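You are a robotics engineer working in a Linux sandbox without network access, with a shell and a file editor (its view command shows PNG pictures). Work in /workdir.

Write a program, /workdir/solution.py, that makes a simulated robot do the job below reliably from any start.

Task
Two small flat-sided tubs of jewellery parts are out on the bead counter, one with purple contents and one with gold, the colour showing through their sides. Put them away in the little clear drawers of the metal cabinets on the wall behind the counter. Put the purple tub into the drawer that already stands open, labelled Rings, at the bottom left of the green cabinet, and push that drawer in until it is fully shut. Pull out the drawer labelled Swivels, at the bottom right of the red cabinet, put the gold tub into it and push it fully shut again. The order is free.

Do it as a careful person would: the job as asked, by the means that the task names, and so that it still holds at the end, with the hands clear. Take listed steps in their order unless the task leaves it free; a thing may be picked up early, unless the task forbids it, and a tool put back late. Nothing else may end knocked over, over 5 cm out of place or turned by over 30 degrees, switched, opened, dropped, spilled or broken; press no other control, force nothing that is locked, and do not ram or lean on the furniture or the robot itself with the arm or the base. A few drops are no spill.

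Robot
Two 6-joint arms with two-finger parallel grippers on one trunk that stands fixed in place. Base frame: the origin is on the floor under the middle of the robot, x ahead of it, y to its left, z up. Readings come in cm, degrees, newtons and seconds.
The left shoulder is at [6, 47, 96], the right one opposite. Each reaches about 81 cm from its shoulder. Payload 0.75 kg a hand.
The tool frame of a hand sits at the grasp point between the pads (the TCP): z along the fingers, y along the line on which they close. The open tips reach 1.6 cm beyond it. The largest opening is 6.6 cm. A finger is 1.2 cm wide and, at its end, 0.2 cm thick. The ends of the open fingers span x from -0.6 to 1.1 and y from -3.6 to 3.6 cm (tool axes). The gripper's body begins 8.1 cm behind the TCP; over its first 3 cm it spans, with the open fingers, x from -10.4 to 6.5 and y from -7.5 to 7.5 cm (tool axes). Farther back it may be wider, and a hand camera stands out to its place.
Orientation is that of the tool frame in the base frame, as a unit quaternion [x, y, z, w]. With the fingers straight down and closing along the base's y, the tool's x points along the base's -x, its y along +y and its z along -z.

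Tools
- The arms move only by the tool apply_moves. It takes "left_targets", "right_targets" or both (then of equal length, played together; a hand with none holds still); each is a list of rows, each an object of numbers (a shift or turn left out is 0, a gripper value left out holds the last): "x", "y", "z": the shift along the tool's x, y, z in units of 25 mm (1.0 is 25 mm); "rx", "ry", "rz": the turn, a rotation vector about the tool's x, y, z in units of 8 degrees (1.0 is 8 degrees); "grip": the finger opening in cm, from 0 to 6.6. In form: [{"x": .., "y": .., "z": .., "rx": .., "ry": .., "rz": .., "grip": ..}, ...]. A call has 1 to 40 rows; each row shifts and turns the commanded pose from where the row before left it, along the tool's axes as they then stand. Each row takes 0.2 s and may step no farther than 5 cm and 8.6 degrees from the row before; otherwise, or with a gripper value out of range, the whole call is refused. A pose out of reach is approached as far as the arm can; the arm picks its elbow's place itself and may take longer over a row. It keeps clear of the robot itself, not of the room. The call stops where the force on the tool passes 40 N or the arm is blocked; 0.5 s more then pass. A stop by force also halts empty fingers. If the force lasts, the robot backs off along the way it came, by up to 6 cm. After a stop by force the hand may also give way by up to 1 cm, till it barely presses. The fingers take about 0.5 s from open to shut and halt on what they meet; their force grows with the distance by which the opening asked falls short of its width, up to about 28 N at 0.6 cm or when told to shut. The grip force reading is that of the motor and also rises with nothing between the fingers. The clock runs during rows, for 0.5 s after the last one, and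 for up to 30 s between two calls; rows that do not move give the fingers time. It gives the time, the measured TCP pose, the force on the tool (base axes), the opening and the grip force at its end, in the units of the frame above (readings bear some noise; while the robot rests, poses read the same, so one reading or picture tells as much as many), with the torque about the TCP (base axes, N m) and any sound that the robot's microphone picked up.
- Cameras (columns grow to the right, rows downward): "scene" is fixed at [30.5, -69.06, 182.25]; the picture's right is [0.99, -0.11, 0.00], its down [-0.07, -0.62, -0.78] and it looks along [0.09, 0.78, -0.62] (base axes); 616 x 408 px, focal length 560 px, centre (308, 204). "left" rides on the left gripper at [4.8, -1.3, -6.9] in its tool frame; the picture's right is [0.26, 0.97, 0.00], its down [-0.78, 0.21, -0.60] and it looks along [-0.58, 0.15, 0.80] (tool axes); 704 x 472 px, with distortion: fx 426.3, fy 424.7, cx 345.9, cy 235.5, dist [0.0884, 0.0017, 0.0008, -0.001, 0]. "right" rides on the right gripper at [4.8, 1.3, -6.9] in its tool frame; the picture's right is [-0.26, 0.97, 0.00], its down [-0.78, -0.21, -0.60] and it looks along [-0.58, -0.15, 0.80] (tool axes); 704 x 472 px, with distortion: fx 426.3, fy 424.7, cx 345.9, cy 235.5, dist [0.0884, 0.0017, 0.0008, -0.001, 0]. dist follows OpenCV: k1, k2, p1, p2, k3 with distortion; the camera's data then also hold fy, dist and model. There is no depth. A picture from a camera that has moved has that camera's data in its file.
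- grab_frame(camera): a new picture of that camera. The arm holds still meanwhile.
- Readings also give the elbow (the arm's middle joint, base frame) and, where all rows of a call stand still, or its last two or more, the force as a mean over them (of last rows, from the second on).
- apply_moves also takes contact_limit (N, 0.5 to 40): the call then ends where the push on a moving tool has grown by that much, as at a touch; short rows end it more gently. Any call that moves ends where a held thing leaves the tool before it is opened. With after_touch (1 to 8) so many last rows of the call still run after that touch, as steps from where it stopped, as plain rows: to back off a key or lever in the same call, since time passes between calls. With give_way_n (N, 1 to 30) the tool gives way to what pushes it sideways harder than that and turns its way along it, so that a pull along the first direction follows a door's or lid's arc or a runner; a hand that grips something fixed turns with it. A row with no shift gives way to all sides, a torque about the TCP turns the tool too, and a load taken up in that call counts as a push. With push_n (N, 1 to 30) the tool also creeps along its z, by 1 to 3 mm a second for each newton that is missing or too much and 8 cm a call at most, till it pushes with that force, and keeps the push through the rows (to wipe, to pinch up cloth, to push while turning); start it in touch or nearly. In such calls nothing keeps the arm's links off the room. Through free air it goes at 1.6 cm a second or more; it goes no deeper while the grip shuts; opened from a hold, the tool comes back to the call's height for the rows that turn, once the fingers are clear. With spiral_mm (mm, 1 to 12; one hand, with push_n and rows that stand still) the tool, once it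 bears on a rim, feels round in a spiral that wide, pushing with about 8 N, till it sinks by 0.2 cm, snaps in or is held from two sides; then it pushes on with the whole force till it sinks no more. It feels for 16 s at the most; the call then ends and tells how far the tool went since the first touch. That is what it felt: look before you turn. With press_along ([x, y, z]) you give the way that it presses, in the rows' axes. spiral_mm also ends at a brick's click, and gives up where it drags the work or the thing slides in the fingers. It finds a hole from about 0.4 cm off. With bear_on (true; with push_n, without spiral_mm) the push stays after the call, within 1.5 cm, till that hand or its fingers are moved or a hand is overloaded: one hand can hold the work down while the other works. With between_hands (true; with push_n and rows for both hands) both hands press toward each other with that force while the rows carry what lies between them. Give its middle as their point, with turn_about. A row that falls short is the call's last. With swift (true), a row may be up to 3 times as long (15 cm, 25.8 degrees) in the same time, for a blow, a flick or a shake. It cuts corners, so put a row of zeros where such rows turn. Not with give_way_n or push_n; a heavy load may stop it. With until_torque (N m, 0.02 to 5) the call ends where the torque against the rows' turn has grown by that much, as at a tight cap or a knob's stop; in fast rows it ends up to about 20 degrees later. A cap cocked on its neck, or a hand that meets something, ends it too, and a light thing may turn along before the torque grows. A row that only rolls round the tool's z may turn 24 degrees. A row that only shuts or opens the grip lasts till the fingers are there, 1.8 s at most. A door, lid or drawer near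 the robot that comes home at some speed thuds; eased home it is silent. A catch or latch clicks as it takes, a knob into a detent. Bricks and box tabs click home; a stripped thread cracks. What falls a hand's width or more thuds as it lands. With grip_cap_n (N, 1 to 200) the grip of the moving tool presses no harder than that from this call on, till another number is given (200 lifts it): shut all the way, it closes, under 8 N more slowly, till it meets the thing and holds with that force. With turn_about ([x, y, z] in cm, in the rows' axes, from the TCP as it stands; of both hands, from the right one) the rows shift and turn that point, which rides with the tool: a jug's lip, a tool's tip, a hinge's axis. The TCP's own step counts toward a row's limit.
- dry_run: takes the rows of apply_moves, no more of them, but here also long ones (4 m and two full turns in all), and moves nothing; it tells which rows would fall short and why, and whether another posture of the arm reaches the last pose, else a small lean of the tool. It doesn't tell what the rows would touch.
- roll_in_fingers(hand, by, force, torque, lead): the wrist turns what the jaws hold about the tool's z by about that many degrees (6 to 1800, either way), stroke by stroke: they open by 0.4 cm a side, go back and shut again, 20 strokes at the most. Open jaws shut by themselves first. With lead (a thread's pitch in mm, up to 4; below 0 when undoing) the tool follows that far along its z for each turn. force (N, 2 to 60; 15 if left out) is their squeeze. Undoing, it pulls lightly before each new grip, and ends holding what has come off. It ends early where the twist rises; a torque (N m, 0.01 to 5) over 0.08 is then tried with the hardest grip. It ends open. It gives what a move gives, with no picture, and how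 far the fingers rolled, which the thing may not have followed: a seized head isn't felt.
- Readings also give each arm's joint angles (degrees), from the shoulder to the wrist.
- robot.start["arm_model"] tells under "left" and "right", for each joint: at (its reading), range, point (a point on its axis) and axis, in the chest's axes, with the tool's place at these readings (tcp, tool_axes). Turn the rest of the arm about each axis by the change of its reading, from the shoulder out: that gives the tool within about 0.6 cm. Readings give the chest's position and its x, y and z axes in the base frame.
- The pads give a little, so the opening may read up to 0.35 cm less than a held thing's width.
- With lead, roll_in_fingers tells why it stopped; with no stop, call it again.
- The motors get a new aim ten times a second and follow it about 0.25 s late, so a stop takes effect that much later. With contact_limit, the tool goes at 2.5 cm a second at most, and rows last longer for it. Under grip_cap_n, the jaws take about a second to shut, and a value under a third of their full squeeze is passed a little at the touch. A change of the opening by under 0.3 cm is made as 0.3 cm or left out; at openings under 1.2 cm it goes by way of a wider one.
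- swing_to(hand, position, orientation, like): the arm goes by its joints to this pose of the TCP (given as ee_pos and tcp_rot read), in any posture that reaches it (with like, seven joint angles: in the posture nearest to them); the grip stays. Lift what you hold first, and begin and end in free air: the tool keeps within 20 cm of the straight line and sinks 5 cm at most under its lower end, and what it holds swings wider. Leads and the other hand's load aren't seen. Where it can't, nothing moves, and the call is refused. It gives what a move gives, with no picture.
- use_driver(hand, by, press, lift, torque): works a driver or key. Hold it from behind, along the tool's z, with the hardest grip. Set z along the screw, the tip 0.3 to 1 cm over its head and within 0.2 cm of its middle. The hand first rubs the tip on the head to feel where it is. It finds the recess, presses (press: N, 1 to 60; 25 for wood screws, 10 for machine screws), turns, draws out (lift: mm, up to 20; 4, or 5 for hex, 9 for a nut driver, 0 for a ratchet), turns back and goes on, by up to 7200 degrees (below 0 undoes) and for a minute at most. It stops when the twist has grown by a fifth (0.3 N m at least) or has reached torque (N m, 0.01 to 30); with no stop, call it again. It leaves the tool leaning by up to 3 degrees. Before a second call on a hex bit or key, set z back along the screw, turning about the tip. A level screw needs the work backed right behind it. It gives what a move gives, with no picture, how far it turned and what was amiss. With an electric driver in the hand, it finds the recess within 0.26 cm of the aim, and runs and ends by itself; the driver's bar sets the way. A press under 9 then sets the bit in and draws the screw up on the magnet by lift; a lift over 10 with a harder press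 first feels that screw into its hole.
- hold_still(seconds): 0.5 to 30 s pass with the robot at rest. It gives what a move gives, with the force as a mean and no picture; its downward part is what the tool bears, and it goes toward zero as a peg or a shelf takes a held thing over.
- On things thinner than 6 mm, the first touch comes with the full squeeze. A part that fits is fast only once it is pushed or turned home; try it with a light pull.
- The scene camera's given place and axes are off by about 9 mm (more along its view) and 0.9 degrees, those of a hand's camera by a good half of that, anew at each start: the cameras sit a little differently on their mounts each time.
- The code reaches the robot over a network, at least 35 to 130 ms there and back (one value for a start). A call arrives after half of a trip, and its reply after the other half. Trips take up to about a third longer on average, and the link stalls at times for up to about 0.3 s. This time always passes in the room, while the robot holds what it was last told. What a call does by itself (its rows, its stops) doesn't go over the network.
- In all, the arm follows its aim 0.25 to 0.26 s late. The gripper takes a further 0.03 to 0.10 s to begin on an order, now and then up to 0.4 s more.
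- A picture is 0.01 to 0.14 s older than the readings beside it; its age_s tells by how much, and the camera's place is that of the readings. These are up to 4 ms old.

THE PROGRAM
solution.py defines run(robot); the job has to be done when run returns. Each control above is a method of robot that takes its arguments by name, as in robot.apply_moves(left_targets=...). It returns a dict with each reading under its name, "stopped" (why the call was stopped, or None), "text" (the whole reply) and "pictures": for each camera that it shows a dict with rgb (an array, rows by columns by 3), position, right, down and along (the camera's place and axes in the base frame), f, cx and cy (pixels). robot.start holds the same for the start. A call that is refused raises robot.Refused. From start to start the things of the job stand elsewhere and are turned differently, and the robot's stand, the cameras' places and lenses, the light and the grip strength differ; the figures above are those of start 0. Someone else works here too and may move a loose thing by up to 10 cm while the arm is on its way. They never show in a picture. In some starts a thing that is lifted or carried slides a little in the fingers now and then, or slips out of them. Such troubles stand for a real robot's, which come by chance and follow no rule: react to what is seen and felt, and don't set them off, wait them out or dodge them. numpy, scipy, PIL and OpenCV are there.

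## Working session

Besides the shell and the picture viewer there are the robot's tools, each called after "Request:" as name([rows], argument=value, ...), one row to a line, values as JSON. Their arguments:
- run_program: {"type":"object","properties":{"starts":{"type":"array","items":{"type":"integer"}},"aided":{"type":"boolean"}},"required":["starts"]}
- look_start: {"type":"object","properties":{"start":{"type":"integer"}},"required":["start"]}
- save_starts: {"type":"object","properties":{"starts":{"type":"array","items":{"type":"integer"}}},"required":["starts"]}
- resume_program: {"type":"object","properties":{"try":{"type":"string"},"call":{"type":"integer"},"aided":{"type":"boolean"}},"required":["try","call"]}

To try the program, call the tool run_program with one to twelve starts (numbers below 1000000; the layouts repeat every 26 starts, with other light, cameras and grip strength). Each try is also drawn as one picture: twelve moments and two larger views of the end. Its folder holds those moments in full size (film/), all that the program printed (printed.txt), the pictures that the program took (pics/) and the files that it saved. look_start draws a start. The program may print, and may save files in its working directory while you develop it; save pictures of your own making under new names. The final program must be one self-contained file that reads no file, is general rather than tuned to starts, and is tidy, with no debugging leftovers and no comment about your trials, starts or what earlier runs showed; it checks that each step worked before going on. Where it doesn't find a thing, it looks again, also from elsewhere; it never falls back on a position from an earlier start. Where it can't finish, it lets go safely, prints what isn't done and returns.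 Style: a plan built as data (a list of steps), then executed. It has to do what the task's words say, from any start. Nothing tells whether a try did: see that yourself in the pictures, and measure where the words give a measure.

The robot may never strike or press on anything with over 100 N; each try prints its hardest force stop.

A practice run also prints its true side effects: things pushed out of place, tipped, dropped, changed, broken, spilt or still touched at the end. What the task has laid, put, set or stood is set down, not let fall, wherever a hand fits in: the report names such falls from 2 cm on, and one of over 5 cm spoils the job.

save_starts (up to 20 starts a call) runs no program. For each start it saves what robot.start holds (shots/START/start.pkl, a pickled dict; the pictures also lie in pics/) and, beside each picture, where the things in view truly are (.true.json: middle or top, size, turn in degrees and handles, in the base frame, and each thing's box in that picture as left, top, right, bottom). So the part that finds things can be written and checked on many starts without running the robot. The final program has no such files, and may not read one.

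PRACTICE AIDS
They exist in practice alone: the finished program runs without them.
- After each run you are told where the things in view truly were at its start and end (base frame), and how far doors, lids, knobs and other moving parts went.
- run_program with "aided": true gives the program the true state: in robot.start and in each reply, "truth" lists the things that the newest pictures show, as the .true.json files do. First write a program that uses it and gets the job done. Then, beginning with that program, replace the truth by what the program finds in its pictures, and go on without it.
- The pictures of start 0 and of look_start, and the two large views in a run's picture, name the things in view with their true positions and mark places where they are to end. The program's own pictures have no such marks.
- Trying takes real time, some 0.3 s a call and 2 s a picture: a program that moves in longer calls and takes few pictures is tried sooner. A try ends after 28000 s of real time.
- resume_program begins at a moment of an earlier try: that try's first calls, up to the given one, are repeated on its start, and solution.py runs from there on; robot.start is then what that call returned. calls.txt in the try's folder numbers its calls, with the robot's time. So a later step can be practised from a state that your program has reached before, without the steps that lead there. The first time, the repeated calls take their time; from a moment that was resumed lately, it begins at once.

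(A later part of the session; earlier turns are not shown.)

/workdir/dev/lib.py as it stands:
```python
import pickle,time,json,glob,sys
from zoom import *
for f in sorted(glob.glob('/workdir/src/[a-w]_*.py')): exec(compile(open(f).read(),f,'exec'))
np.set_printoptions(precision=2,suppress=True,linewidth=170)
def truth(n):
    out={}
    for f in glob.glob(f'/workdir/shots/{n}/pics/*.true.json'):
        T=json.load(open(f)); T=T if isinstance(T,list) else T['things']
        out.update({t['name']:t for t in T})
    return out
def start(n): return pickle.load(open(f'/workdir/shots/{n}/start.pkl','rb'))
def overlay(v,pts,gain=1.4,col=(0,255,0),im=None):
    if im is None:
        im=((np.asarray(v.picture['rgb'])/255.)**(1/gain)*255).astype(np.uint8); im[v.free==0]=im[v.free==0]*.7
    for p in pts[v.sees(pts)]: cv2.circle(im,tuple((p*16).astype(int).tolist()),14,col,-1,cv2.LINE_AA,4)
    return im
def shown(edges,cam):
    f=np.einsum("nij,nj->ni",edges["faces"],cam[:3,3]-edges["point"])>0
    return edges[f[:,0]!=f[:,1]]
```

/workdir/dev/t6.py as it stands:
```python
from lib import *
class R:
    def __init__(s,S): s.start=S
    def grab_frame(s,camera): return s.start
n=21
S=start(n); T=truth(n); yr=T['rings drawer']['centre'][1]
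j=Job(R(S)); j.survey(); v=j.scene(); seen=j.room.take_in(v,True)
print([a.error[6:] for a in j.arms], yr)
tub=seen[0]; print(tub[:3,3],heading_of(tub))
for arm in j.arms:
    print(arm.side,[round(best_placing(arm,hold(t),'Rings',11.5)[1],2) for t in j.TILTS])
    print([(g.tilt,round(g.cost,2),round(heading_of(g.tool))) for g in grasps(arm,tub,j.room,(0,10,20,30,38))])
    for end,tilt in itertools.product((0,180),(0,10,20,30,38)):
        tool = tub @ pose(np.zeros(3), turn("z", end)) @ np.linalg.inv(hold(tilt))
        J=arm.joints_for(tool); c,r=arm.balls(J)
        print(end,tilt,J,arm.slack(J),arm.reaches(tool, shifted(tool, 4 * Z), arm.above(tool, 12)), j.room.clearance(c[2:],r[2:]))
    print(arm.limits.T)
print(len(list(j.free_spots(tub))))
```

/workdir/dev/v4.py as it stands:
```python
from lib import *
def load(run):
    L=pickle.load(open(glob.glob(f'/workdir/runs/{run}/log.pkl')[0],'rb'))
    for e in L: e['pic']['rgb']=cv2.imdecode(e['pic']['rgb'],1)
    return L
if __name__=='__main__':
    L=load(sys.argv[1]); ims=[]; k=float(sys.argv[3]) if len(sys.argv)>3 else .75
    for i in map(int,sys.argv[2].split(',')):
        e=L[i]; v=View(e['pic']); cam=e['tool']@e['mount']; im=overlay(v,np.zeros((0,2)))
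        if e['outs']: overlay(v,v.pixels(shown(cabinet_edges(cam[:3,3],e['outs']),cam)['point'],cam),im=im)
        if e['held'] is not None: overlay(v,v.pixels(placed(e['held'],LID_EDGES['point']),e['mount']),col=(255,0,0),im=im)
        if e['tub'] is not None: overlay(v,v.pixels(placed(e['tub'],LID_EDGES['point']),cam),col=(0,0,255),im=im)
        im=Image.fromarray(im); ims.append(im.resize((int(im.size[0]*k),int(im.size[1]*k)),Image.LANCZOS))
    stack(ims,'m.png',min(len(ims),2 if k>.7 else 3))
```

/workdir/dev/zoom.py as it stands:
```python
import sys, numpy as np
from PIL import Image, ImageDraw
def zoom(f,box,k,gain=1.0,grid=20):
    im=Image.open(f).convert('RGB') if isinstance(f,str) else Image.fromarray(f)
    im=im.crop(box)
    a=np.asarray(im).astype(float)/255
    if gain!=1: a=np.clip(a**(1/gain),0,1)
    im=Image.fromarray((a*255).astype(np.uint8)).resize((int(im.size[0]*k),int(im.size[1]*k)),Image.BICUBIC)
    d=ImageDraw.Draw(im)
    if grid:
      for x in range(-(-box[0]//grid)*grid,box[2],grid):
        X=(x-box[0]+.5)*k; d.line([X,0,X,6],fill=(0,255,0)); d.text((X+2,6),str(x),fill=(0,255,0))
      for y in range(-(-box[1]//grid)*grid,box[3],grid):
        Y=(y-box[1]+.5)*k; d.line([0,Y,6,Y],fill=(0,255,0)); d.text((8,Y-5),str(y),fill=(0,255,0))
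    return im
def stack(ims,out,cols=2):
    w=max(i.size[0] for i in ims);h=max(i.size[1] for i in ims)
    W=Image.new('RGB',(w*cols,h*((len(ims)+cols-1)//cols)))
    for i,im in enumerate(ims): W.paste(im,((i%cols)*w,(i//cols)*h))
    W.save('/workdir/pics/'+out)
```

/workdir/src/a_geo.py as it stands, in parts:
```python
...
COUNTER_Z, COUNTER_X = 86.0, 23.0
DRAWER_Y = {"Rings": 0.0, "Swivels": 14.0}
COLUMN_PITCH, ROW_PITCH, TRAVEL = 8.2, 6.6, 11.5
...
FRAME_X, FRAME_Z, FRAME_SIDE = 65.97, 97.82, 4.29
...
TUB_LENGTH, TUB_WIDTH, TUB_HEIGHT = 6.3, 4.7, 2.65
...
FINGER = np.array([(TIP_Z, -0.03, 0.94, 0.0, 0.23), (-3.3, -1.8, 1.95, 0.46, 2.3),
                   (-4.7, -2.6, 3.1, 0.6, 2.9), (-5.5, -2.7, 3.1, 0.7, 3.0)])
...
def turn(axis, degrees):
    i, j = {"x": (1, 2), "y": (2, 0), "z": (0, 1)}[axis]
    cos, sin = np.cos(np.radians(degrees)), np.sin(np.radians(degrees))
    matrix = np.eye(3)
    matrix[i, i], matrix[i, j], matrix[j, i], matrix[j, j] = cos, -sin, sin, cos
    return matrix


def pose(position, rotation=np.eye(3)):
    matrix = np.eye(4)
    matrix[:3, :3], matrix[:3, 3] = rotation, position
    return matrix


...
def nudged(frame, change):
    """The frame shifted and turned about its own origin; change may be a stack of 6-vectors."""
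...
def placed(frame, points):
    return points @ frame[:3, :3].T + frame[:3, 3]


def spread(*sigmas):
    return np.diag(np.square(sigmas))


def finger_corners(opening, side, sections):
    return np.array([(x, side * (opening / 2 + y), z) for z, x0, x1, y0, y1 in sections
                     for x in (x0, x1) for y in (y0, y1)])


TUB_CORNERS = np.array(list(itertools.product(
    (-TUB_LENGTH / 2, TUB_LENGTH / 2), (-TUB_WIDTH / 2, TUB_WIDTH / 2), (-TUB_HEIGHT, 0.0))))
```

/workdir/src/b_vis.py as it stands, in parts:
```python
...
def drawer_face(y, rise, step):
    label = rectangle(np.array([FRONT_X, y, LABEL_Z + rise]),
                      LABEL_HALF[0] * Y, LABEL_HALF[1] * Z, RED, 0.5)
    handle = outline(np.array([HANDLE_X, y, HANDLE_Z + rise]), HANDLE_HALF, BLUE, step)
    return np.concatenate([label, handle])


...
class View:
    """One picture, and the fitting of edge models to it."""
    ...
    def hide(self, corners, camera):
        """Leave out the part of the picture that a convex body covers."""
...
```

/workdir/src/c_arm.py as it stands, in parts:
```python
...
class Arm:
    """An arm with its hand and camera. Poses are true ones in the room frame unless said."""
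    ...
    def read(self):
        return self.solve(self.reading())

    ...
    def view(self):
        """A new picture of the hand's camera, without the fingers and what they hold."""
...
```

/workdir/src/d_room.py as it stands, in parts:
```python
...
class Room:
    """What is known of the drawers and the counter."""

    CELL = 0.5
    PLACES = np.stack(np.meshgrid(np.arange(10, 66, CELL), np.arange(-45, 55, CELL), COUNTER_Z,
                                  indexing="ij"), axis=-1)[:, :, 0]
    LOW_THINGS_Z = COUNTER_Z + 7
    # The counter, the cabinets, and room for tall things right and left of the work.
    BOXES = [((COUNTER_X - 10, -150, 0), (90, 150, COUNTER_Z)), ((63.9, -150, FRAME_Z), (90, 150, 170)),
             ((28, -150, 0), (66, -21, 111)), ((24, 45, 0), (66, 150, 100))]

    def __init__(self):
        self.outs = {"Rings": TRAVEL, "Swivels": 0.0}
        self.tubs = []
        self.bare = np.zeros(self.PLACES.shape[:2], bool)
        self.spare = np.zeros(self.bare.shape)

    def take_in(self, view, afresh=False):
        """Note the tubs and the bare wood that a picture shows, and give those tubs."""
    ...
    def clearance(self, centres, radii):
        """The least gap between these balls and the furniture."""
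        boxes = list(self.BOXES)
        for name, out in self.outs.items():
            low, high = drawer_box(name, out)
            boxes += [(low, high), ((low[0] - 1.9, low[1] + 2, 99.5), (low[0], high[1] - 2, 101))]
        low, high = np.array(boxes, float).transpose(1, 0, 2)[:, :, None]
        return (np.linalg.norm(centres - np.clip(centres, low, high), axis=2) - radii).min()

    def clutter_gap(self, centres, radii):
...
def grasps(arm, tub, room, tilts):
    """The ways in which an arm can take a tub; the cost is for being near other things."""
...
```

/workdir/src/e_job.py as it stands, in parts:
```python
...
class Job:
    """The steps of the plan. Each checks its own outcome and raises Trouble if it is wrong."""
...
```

```bash
cd /workdir/dev; cat > t7.py <<'EOF'
from lib import *
import collections
D=collections.defaultdict(list)
for n in range(26):
    T=truth(n); yr=T['rings drawer']['centre'][1]
    for k,t in T.items():
        if 'centre' in t: D[k].append((n,np.array(t['centre'])-yr*Y,t.get('size'),t.get('yaw')))
for k,v in D.items():
    C=np.array([x[1] for x in v])
    print(k,len(v),C.min(0),C.max(0),v[0][2],[x[3] for x in v[:6]])
EOF
python t7.py; ls /workdir/shots | wc -l; ls /workdir/shots/21/pics
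```

```text
rings tub 26 [26.7 -6.5 87.4] [41.2  6.8 87.4] [4.7, 6.3, 2.8] [98.0, 173.0, -34.0, 5.0, -174.0, -124.0]
rings drawer 26 [ 61.4   0.  100.4] [ 61.4   0.  100.4] None [None, None, None, None, None, None]
swivels drawer 26 [ 72.9  14.  100.4] [ 72.9  14.  100.4] None [None, None, None, None, None, None]
swivels tub 26 [26.9  1.7 87.4] [40.9 20.4 87.4] [4.7, 6.3, 2.8] [-159.0, -165.0, -26.0, -113.0, 72.0, -91.0]
kettle lid 26 [ 41.1 -30.7 107.5] [ 41.1 -30.7 107.5] None [None, None, None, None, None, None]
kettle 22 [ 41.  -33.5  97.4] [ 41.  -33.5  97.4] [21.9, 15.6, 19.6] [-90.0, -90.0, -90.0, -90.0, -90.0, -90.0]
portion cup 17 [36.  19.5 89.3] [48.2 37.4 89.3] [6.8, 6.6, 6.5] [0.0, 0.0, 0.0, 0.0, 0.0, 0.0]
numbers tub 4 [ 70.1  14.  126.7] [ 70.1  14.  126.7] [4.7, 6.3, 2.8] [-87.0, -87.0, -87.0, -87.0]
kettle base 21 [ 41.  -30.4  87.1] [ 41.  -30.4  87.1] [17.9, 17.9, 2.3] [-90.0, -90.0, -90.0, -90.0, -90.0, -90.0]
axles tub 1 [ 70.1  14.  133.3] [ 70.1  14.  133.3] [4.7, 6.3, 2.8] [-91.0]
seals tub 6 [ 70.1 -41.  113.5] [ 70.1 -41.  113.5] [4.7, 6.3, 2.8] [-87.0, -87.0, -87.0, -87.0, -87.0, -87.0]
drops drawer 1 [ 72.9  22.2 120.2] [ 72.9  22.2 120.2] None [None]
bugles drawer 1 [ 72.9  14.  120.2] [ 72.9  14.  120.2] None [None]
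letters drawer 1 [ 72.9  22.2 126.8] [ 72.9  22.2 126.8] None [None]
spare jar cap 21 [38.  73.8 94.1] [38.  73.8 94.1] [6.8, 6.6, 1.4] [-90.0, -90.0, -90.0, -90.0, -90.0, -90.0]
glass gravel jar cap 9 [38.  85.8 94.1] [38.  85.8 94.1] [6.8, 6.6, 1.4] [-90.0, -90.0, -90.0, -90.0, -90.0, -90.0]
spare jar 20 [38.  73.8 90.2] [38.  73.8 90.2] [6.8, 6.8, 8.5] [-90.0, -90.0, -90.0, -90.0, -90.0, -90.0]
glass gravel jar 9 [38.  85.8 90.2] [38.  85.8 90.2] [6.8, 6.8, 8.5] [-90.0, -90.0, -90.0, -90.0, -90.0, -90.0]
sequin bowl 20 [38.  52.5 88.8] [50.3 61.6 88.8] [14.0, 13.6, 5.6] [0.0, 0.0, 0.0, 0.0, 0.0, 0.0]
measuring jug 7 [51.5 87.8 93.2] [51.5 87.8 93.2] [17.3, 12.0, 14.5] [0.0, 0.0, 0.0, 0.0, 0.0, 0.0]
bead jar cap 7 [38.  97.8 94.1] [38.  97.8 94.1] [6.8, 6.6, 1.4] [-90.0, -90.0, -90.0, -90.0, -90.0, -90.0]
bead jar 5 [38.  97.8 90.2] [38.  97.8 90.2] [6.8, 6.8, 8.5] [-90.0, -90.0, -90.0, -90.0, -90.0]
sequin spoon 16 [36.  38.5 86.7] [47.1 47.6 86.7] [14.0, 2.9, 1.4] [0.0, 0.0, 0.0, 0.0, 0.0, 0.0]
suckers tub 2 [ 70.1   0.  126.7] [ 70.1   0.  126.7] [4.7, 6.3, 2.8] [-95.0, -95.0]
kettle switch 19 [ 31.3 -35.9  89.8] [ 31.3 -35.9  89.8] None [None, None, None, None, None, None]
tiles tub 1 [ 70.1  69.  113.5] [ 70.1  69.  113.5] [4.7, 6.3, 2.8] [-91.0]
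drops tub 3 [ 70.1  22.2 120.1] [ 70.1  22.2 120.1] [4.7, 6.3, 2.8] [-92.0, -92.0, -92.0]
bugles tub 3 [ 70.1  14.  120.1] [ 70.1  14.  120.1] [4.7, 6.3, 2.8] [-92.0, -92.0, -92.0]
loops tub 2 [ 70.1  22.2 113.5] [ 70.1  22.2 113.5] [4.7, 6.3, 2.8] [-91.0, -91.0]
tabs tub 1 [ 70.1  14.  113.5] [ 70.1  14.  113.5] [4.7, 6.3, 2.8] [-89.0]
dice drawer 1 [ 72.9  77.2 113.6] [ 72.9  77.2 113.6] None [None]
crimps tub 1 [ 70.1  77.2 100.3] [ 70.1  77.2 100.3] [4.7, 6.3, 2.8] [-90.0]
chains tub 3 [ 70.1  38.6 113.5] [ 70.1  38.6 113.5] [4.7, 6.3, 2.8] [-92.0, -92.0, -92.0]
fish tub 1 [ 70.1  -8.2 120.1] [ 70.1  -8.2 120.1] [4.7, 6.3, 2.8] [-89.0]
lockets tub 3 [ 70.1  46.8 113.5] [ 70.1  46.8 113.5] [4.7, 6.3, 2.8] [-88.0, -88.0, -88.0]
berries tub 1 [ 70.1 -32.8 120.1] [ 70.1 -32.8 120.1] [4.7, 6.3, 2.8] [-87.0]
coins tub 2 [ 70.1 -41.  106.9] [ 70.1 -41.  106.9] [4.7, 6.3, 2.8] [-92.0, -92.0]
nibs tub 1 [ 70.1  30.4 126.7] [ 70.1  30.4 126.7] [4.7, 6.3, 2.8] [-88.0]
wheels tub 1 [ 70.1  22.2 133.3] [ 70.1  22.2 133.3] [4.7, 6.3, 2.8] [-89.0]
cords tub 1 [ 70.1  30.4 113.5] [ 70.1  30.4 113.5] [4.7, 6.3, 2.8] [-94.0]
rhinestones tub 1 [ 70.1  30.4 106.9] [ 70.1  30.4 106.9] [4.7, 6.3, 2.8] [-92.0]
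frames tub 2 [ 70.1 -32.8 113.5] [ 70.1 -32.8 113.5] [4.7, 6.3, 2.8] [-94.0, -94.0]
26
000_left.json
000_left.png
000_left.true.json
000_right.json
000_right.png
000_right.true.json
000_scene.json
000_scene.png
000_scene.true.json
```

View /workdir/shots/21/pics/000_scene.png

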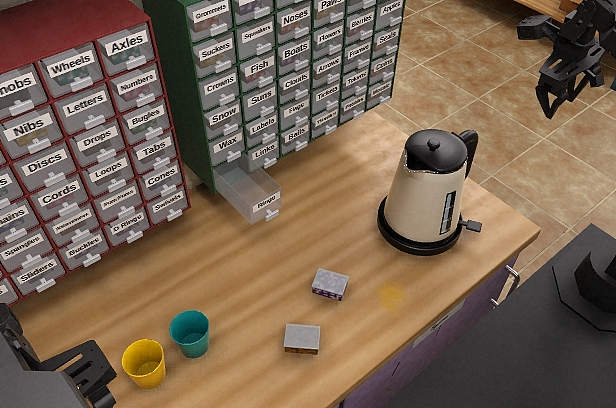

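```bash
cd /workdir; python - <<'EOF'
import re
s=open('src/d_room.py').read()
s=s.replace('''    # The counter, the cabinets, and room for tall things right and left of the work.
    BOXES = [((COUNTER_X - 10, -150, 0), (90, 150, COUNTER_Z)), ((63.9, -150, FRAME_Z), (90, 150, 170)),
             ((28, -150, 0), (66, -21, 111)), ((24, 45, 0), (66, 150, 100))]
''','''    # Boxes (low corner, high corner, rounding of the upright edges) for the counter, the cabinets,
    # the kettle and the things at the counter's left end.
    BOXES = [((COUNTER_X - 10, -150, 0), (90, 150, COUNTER_Z), 0),
             ((63.9, -150, FRAME_Z), (90, 150, 170), 0),
             ((32.5, -48, 0), (49.5, -21.8, 110.5), 8.5),
             ((24, 45, 0), (66, 150, 100), 0)]
''')
s=s.replace('''            boxes += [(low, high), ((low[0] - 1.9, low[1] + 2, 99.5), (low[0], high[1] - 2, 101))]
        low, high = np.array(boxes, float).transpose(1, 0, 2)[:, :, None]
        return (np.linalg.norm(centres - np.clip(centres, low, high), axis=2) - radii).min()
''','''            handle = (low[0] - 1.9, low[1] + 2, 99.5), (low[0], high[1] - 2, 101)
            boxes += [(low, high, 0), (*handle, 0)]
        low, high, rounding = (np.array(part, float)[:, None] for part in zip(*boxes))
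        inset = rounding[..., None] * (X + Y)
        away = centres - np.clip(centres, low + inset, high - inset)
        aside = np.maximum(np.linalg.norm(away[..., :2], axis=2) - rounding, 0)
        return (np.hypot(aside, away[..., 2]) - radii).min()
''')
open('src/d_room.py','w').write(s)
EOF
cd dev; python t6.py | sed -n 17,30p
cat > t8.py <<'EOF'
from lib import *
class R:
    def __init__(s,S): s.start=S
    def grab_frame(s,camera): return s.start
def job(n):
    S=start(n); T=truth(n); yr=T['rings drawer']['centre'][1]
    j=Job(R(S)); j.arms=[Arm(j.robot,s,np.array([0,-yr,0])) for s in ('left','right')]; j.room.spare[:]=50
    return j,yr
def one(n):
    j,yr=job(n); o=f'yr {yr}\n'
    for x in (51,47,43,39,33,27):
        o+=f'{x} '
        for y in range(29,-18,-4):
            c=0
            for h in range(0,180,15):
                tub=pose((x,y,COUNTER_Z+TUB_HEIGHT),turn('z',h))
                c+=any(grasps(a,tub,j.room,(0,10,20,30,38)) for a in j.arms)
            o+=f'{12-c:3d}' if c<12 else '  .'
        o+='\n'
    return o
if __name__=='__main__':
    from multiprocessing import Pool
    print(''.join(Pool(2).map(one,(6,1,18,4,21,16,0,8))))
EOF
OMP_NUM_THREADS=1 python t8.py
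```

```text
right [inf, np.float64(3.98), np.float64(3.8), np.float64(3.85), np.float64(4.14), np.float64(4.62), np.float64(4.84)]
[(10, np.float64(0.16), 31), (20, np.float64(0.15), 31), (30, np.float64(0.14), 31), (38, np.float64(0.13), 31), (0, np.float64(0.06), -149)]
0 0 [  51.74   53.3    36.31   -0.     90.38 -159.37] 10.313900706629596 False 3.362509609963155
0 10 [  53.13   42.29   57.77   -3.96   70.7  -156.97] 18.029944317639604 True 3.2896702625907324
0 20 [  54.66   35.37   72.32   -9.69   54.25 -152.03] 22.973080396857085 True 3.1254598604849093
0 30 [  56.28   30.75   83.87  -19.55   39.45 -142.52] 27.450904015044344 True 2.87486785361925
0 38 [  57.59   28.49   91.55  -34.05   29.36 -128.07] 17.364093548927347 True 2.6172335097730155
180 0 [53.   42.92 55.82  0.   81.26 21.89] 27.076384353915714 True 3.362509609963169
180 10 [ 51.62  54.73  34.34   3.55 100.29  20.86] 8.341898578696323 False 1.9156711276623017
180 20 [ 50.44  67.79  11.23   7.49 119.72  21.97] -14.77 False 2.063388224157988
180 30 [ 49.45  69.75  11.23  11.39 127.19  22.96] -14.77 False 2.132403457684262
180 38 [ 48.78  71.52  11.23  14.8  132.95  24.3 ] -14.77 False 1.7524023205791721
[[-175. -104.   26. -175.   12. -175.]
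 [ 175.   70.  178.  175.  126.  175.]]
yr -32.8
51   2  3  .  .  .  2  3 12  9  1  .  .
47   1  .  .  .  .  .  .  .  1  .  .  .
43   .  .  .  .  .  .  .  .  1  .  .  2
39   .  .  .  .  .  .  .  .  .  .  .  2
33   .  .  .  .  .  .  .  .  .  .  .  .
27   .  .  .  .  .  .  .  .  .  .  .  .
yr -22.8
51   2  2  2  4  2  4  5 12  9  3  .  .
47   .  1  2  .  .  .  1  1  1  .  .  1
43   .  .  .  .  .  .  .  .  .  .  .  2
39   .  .  .  .  .  .  .  .  .  .  .  2
33   .  .  .  .  .  .  .  .  .  .  .  .
27   .  .  .  .  .  .  .  .  .  .  .  .
yr -12.8
51   .  .  2  2  3  5  7 12  8  7  2  7
47   .  .  .  1  2  2  3  2  .  1  .  4
43   .  .  .  .  .  .  .  .  .  .  .  3
39   .  .  .  .  .  .  .  .  .  .  .  2
33   .  .  .  .  .  .  .  .  .  .  .  .
27   .  .  .  .  .  .  .  .  .  .  .  .
yr -2.8
51   .  .  .  .  .  3  4 12 10  8  8  7
47   .  .  .  .  .  1  1  3  2  5  4  7
43   .  .  .  .  .  .  .  .  .  .  .  6
39   .  .  .  .  .  .  .  .  .  .  .  3
33   .  .  .  .  .  .  .  .  .  .  .  .
27   .  .  .  .  .  .  .  .  .  .  .  .
yr 2.2
51   .  .  .  .  .  1  4 12 10  8  9 10
47   .  .  .  .  .  1  1  2  5  5  6  8
43   .  .  .  .  .  .  .  .  .  .  3  8
39   .  .  .  .  .  .  .  .  .  .  .  4
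33   .  .  .  .  .  .  .  .  .  .  .  .
27   .  .  .  .  .  .  .  .  .  .  .  .
yr 7.2
51   .  .  .  .  .  1  1 12 11  8 10 12
47   .  .  .  .  .  .  .  3  4  6  5  8
43   .  .  .  .  .  .  .  .  .  .  2  7
39   .  .  .  .  .  .  .  .  .  .  .  5
33   .  .  .  .  .  .  .  .  .  .  .  .
27   .  .  .  .  .  .  .  .  .  .  .  .
yr 12.2
51   .  .  .  .  .  1  2 12 10  8  9  9
47   .  .  .  .  .  1  .  1  3  5  5  7
43   .  .  .  .  .  .  .  .  .  .  1  5
39   .  .  .  .  .  .  .  .  .  .  .  3
33   .  .  .  .  .  .  .  .  .  .  .  .
27   .  .  .  .  .  .  .  .  .  .  .  .
yr 17.2
51   .  .  .  .  .  .  2 12  8  6  7  8
47   .  .  .  .  .  1  1  .  1  1  2  7
43   .  .  .  .  .  .  .  .  .  .  .  4
39   .  .  .  .  .  .  .  .  .  .  .  2
33   .  .  .  .  .  .  .  .  .  .  .  .
27   .  .  .  .  .  .  .  .  .  .  .  .
```

```bash
cd /workdir/dev; cat > t9.py <<'EOF'
from v4 import *
def scan(view,name,outs):
    res=[]
    for guess in np.linspace(0,TRAVEL,13):
        edges=drawer_face(DRAWER_Y[name],0,0.25); edges['point']-=guess*X; edges['slides']=1
        fit=view.fit(edges,lambda c:nudged(view.camera,c),spread(.05,.1,.1,.1,.1,.1,.35),tries=100)
        res.append((round(guess+fit.change[6],2),fit.count,round(fit.share,2)))
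    return res
for run in ('011_start4','011_start24','011_start14','010_start1','010_start9'):
    L=load(run)
    for i,e in enumerate(L):
        if not e['outs']: continue
        v=View(e['pic']); v.camera=e['tool']@e['mount']
        for side, k in itertools.product((-1, 1), range(len(FINGER) - 1)):
            v.hide(finger_corners(e['op'], side, FINGER[k:k + 2]), e['mount'])
        if e['held'] is not None: v.hide(placed(e['held'],TUB_CORNERS),e['mount'])
        name='Rings' if e['tool'][1,3]<7 else 'Swivels'
        t0=time.time(); r=scan(v,name,e['outs']); r.sort(key=lambda x:-x[1]*x[2])
        other=[x for x in r if abs(x[0]-r[0][0])>.6][0]
        print(run,i,e['tool'][:3,3].round(0),e['held'] is not None,f"{e['outs'][name]:.2f}",'best',*r[0],'next',*other,f'{time.time()-t0:.1f}s')
EOF
OMP_NUM_THREADS=1 python t9.py
```

```text
011_start4 1 [ 50.   2. 113.] False 11.48 best 11.44 62 0.97 next 8.64 25 0.39 1.3s
011_start4 5 [ 50.   0. 111.] True 11.48 best 2.45 12 0.67 next 0.0 0 0.0 0.4s
011_start4 6 [ 58.   0. 111.] True 11.49 best 11.53 12 0.4 next 9.43 13 0.28 0.5s
011_start4 7 [ 58.   0. 107.] True 11.44 best 11.54 29 0.97 next 1.06 11 0.73 0.6s
011_start4 8 [ 50.   0. 113.] False 11.47 best 11.48 59 0.92 next 8.77 25 0.39 1.2s
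011_start4 9 [ 50.  -0. 113.] False 11.48 best 11.44 58 0.91 next 8.08 23 0.36 1.1s
011_start4 10 [ 60.  -1. 104.] False -0.01 best 0.01 30 1.0 next 1.44 9 0.38 0.6s
011_start4 11 [ 50.  14. 113.] False -0.00 best 0.02 61 0.95 next 2.79 24 0.38 1.2s
011_start4 12 [ 58.  14. 104.] False 0.00 best 0.0 53 0.96 next 2.66 16 0.25 0.9s
011_start4 13 [ 61.  14. 100.] False 0.00 best 0.02 38 0.84 next 2.73 15 0.23 0.7s
011_start4 14 [ 50.  14. 113.] False 11.41 best 11.38 63 0.98 next 8.71 27 0.42 0.8s
011_start4 18 [ 50.  14. 113.] False 11.42 best 11.39 58 0.91 next 8.69 26 0.41 0.8s
011_start4 23 [ 50.  14. 113.] True 11.42 best 1.98 12 0.86 next 0.07 1 0.03 0.1s
011_start4 24 [ 58.  14. 111.] True 11.39 best 11.39 28 0.44 next 9.95 8 0.23 0.3s
011_start4 25 [ 58.  14. 108.] True 11.42 best 11.43 31 0.48 next 9.79 11 0.3 0.4s
011_start4 26 [ 50.  14. 113.] False 11.49 best 11.46 61 0.95 next 8.86 25 0.39 0.8s
011_start4 27 [ 50.  14. 113.] False 11.48 best 11.5 61 0.95 next 8.79 27 0.42 0.8s
011_start4 28 [ 60.  14. 105.] False 0.01 best 0.0 36 1.0 next 3.38 5 0.45 0.3s
011_start24 1 [ 49.   1. 113.] False 11.48 best 11.42 61 0.95 next 8.49 26 0.41 0.8s
011_start24 5 [ 50.   0. 113.] True 11.48 best 2.09 12 0.92 next 0.11 5 0.17 0.1s
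011_start24 6 [ 59.  -0. 111.] True 11.48 best 11.65 25 0.39 next 9.84 11 0.73 0.3s
011_start24 7 [ 59.   0. 108.] True 11.49 best 11.5 25 0.39 next 0.31 12 0.4 0.4s
011_start24 8 [ 50.   0. 113.] False 11.48 best 11.44 59 0.92 next 8.67 26 0.41 0.8s
011_start24 9 [ 50.   0. 113.] False 11.47 best 11.44 60 0.94 next 8.67 24 0.38 0.8s
011_start24 10 [ 60.  -0. 104.] False 0.02 best 0.01 39 0.98 next 2.01 12 0.46 0.6s
011_start24 11 [ 50.  14. 112.] False -0.01 best 0.13 64 1.0 next 4.85 16 0.25 1.2s
011_start24 12 [ 58.  14. 105.] False 0.01 best 0.01 58 0.98 next 1.69 16 0.26 1.0s
011_start24 13 [ 61.  14. 100.] False 0.01 best 0.03 32 0.8 next 3.53 9 0.15 1.0s
011_start24 14 [ 50.  14. 112.] False 11.31 best 11.28 57 0.89 next 8.41 27 0.42 1.2s
011_start24 25 [ 50.  14. 113.] True 11.31 best 2.05 11 0.37 next 0.91 1 0.03 0.4s
011_start24 26 [ 59.  13. 111.] True 11.30 best 0.0 0 0.0 next 0.96 0 0.0 0.5s
011_start24 27 [ 59.  13. 108.] True 11.30 best 11.33 16 0.94 next 9.48 11 0.32 0.5s
011_start24 28 [ 50.  14. 113.] False 11.05 best 10.98 59 0.92 next 8.05 28 0.44 1.3s
011_start24 29 [ 50.  14. 112.] False 11.04 best 10.98 60 0.94 next 8.1 28 0.44 1.2s
011_start24 30 [ 60.  14. 105.] False 0.05 best 0.13 38 0.95 next 1.49 8 0.33 0.4s
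011_start14 1 [ 49.  -0. 113.] False 11.46 best 11.41 56 0.88 next 8.6 29 0.45 1.3s
011_start14 14 [ 50.  -0. 112.] True 11.46 best 2.31 13 0.81 next 0.96 1 0.03 0.3s
011_start14 15 [ 58.  -0. 111.] True 11.45 best 11.46 26 0.41 next 9.79 11 0.61 0.4s
011_start14 16 [ 58.   0. 107.] True 11.63 best 11.61 25 0.44 next 0.5 11 0.37 0.5s
011_start14 17 [ 50.   0. 113.] False 11.48 best 11.44 57 0.89 next 8.69 28 0.44 1.0s
011_start14 18 [ 50.  -0. 113.] False 11.48 best 11.44 57 0.89 next 8.74 26 0.41 1.1s
011_start14 19 [ 60.  -0. 105.] False 0.02 best -0.01 43 1.0 next 1.71 14 0.47 0.4s
011_start14 20 [ 50.  14. 113.] False 0.01 best 0.03 64 1.0 next 2.75 19 0.3 1.1s
011_start14 21 [ 58.  14. 104.] False 0.02 best 0.07 55 0.98 next 2.5 17 0.27 1.0s
011_start14 22 [ 61.  14. 100.] False 0.02 best 0.07 38 0.86 next 2.65 17 0.27 0.7s
011_start14 23 [ 50.  14. 113.] False 11.46 best 11.43 59 0.92 next 8.72 29 0.45 1.1s
011_start14 29 [ 50.  14. 113.] True 11.46 best 2.09 13 0.93 next 0.01 4 0.13 0.2s
011_start14 30 [ 58.  14. 111.] True 11.45 best 11.45 39 0.61 next 9.81 8 0.22 0.5s
011_start14 31 [ 58.  14. 108.] True 11.48 best 11.68 29 0.45 next 0.4 12 0.4 0.6s
011_start14 32 [ 50.  14. 112.] False 11.49 best 11.46 57 0.89 next 8.83 29 0.45 0.9s
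011_start14 33 [ 50.  14. 113.] False 11.50 best 11.46 59 0.92 next 8.83 26 0.41 1.0s
011_start14 34 [ 60.  14. 104.] False 0.01 best 0.02 41 0.98 next 3.8 8 0.53 0.4s
010_start1 1 [ 51.   0. 113.] False 11.48 best 11.47 53 0.83 next 8.89 27 0.42 1.1s
010_start1 5 [ 50.   0. 113.] True 11.48 best 0.96 5 0.36 next -0.06 4 0.24 0.2s
010_start1 6 [ 58.  -0. 111.] True 11.49 best 11.46 22 0.59 next -0.53 10 0.33 0.4s
010_start1 7 [ 58.  -0. 107.] True 11.39 best 2.72 11 0.92 next 12.08 23 0.36 0.6s
010_start1 8 [ 50.   0. 113.] False 11.40 best 11.37 58 0.91 next 8.61 28 0.44 1.1s
010_start1 9 [ 50.   0. 113.] False 11.41 best 11.37 58 0.91 next 8.56 28 0.44 1.2s
010_start1 10 [ 60.   0. 104.] False 0.00 best 0.08 41 0.98 next 1.77 16 0.53 0.4s
010_start1 11 [ 50.  14. 114.] False 0.00 best 0.03 62 0.97 next 2.74 24 0.38 1.1s
010_start1 12 [ 58.  14. 104.] False 0.03 best 0.04 53 0.96 next 6.45 18 0.32 1.1s
010_start1 13 [ 61.  14. 100.] False 0.03 best 0.09 37 0.88 next 5.35 21 0.41 0.8s
010_start1 14 [ 50.  14. 113.] False 11.29 best 11.26 59 0.92 next 8.46 27 0.44 0.8s
010_start1 19 [ 50.  14. 113.] True 11.29 best 2.04 13 0.87 next -0.11 9 0.3 0.2s
010_start1 20 [ 58.  14. 111.] True 11.27 best 11.25 35 0.55 next 9.64 12 0.55 0.3s
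010_start1 21 [ 59.  14. 108.] True 11.28 best 11.31 24 0.38 next 2.47 12 0.75 0.5s
010_start1 24 [ 50.  14. 113.] False 11.49 best 11.49 62 0.97 next 8.72 31 0.48 1.2s
010_start1 29 [ 50.  14. 113.] True 11.49 best 0.0 6 0.2 next 1.01 3 0.19 0.2s
010_start1 30 [ 58.  14. 110.] True 11.45 best 11.45 35 0.55 next -1.0 10 0.33 0.6s
010_start1 31 [ 58.  14. 108.] True 11.43 best 11.25 23 0.38 next 2.56 11 0.73 0.7s
010_start1 32 [ 50.  14. 113.] False 11.30 best 11.26 58 0.91 next 8.52 28 0.44 1.3s
010_start1 33 [ 50.  14. 113.] False 11.29 best 11.25 60 0.94 next 8.4 31 0.48 0.9s
010_start1 34 [ 60.  14. 104.] False 0.21 best 0.19 49 0.94 next 3.56 13 0.59 0.5s
010_start1 35 [ 50.  14. 113.] False 0.00 best 0.04 63 0.98 next 2.82 33 0.52 0.9s
010_start1 36 [ 60.  14. 104.] False 0.01 best 0.01 38 1.0 next 1.74 12 0.43 0.3s
010_start9 1 [ 50.   1. 112.] False 11.47 best 11.44 62 0.97 next 8.64 26 0.41 1.1s
010_start9 7 [ 50.   0. 113.] True 11.47 best 2.35 11 0.85 next -0.02 0 0.0 0.3s
010_start9 8 [ 58.   0. 111.] True 11.47 best 0.0 0 0.0 next 0.96 0 0.0 0.4s
010_start9 9 [ 58.  -0. 107.] True 11.43 best 9.61 15 0.83 next 0.04 2 0.14 0.4s
010_start9 10 [ 50.   0. 113.] False 11.48 best 11.45 53 0.83 next 8.69 33 0.52 0.8s
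010_start9 11 [ 50.   0. 113.] False 11.48 best 11.45 54 0.84 next 8.76 33 0.52 0.8s
010_start9 12 [ 60.   0. 104.] False 0.15 best 0.13 35 1.0 next 2.67 5 0.24 0.3s
010_start9 13 [ 50.   0. 113.] False 0.00 best 0.14 64 1.0 next 2.82 17 0.27 0.9s
010_start9 14 [ 60.   0. 105.] False 0.01 best 0.01 33 1.0 next 1.36 8 0.32 0.3s
010_start9 15 [ 50.  14. 114.] False 0.01 best 0.25 63 0.98 next 2.74 20 0.31 1.1s
010_start9 16 [ 59.  14. 105.] False 0.00 best 0.06 58 0.98 next 2.62 19 0.3 1.0s
010_start9 17 [ 61.  14. 100.] False 0.00 best 0.02 33 0.82 next 5.09 14 0.26 0.9s
010_start9 18 [ 50.  14. 113.] False 11.43 best 11.4 55 0.86 next 8.74 27 0.42 1.1s
010_start9 24 [ 50.  14. 113.] True 11.43 best 0.93 4 0.29 next 0.02 3 0.17 0.2s
010_start9 25 [ 58.  14. 111.] True 11.39 best 11.41 30 0.59 next -0.64 9 0.3 0.4s
010_start9 26 [ 59.  14. 107.] True 11.43 best 11.43 30 0.47 next 2.43 11 0.73 0.6s
010_start9 27 [ 50.  14. 113.] False 11.50 best 11.46 57 0.89 next 8.69 27 0.42 1.2s
010_start9 28 [ 50.  14. 113.] False 11.50 best 11.46 60 0.94 next 8.68 27 0.42 1.1s
010_start9 29 [ 60.  14. 105.] False 0.02 best -0.0 38 0.95 next 1.32 7 0.23 0.3s
```

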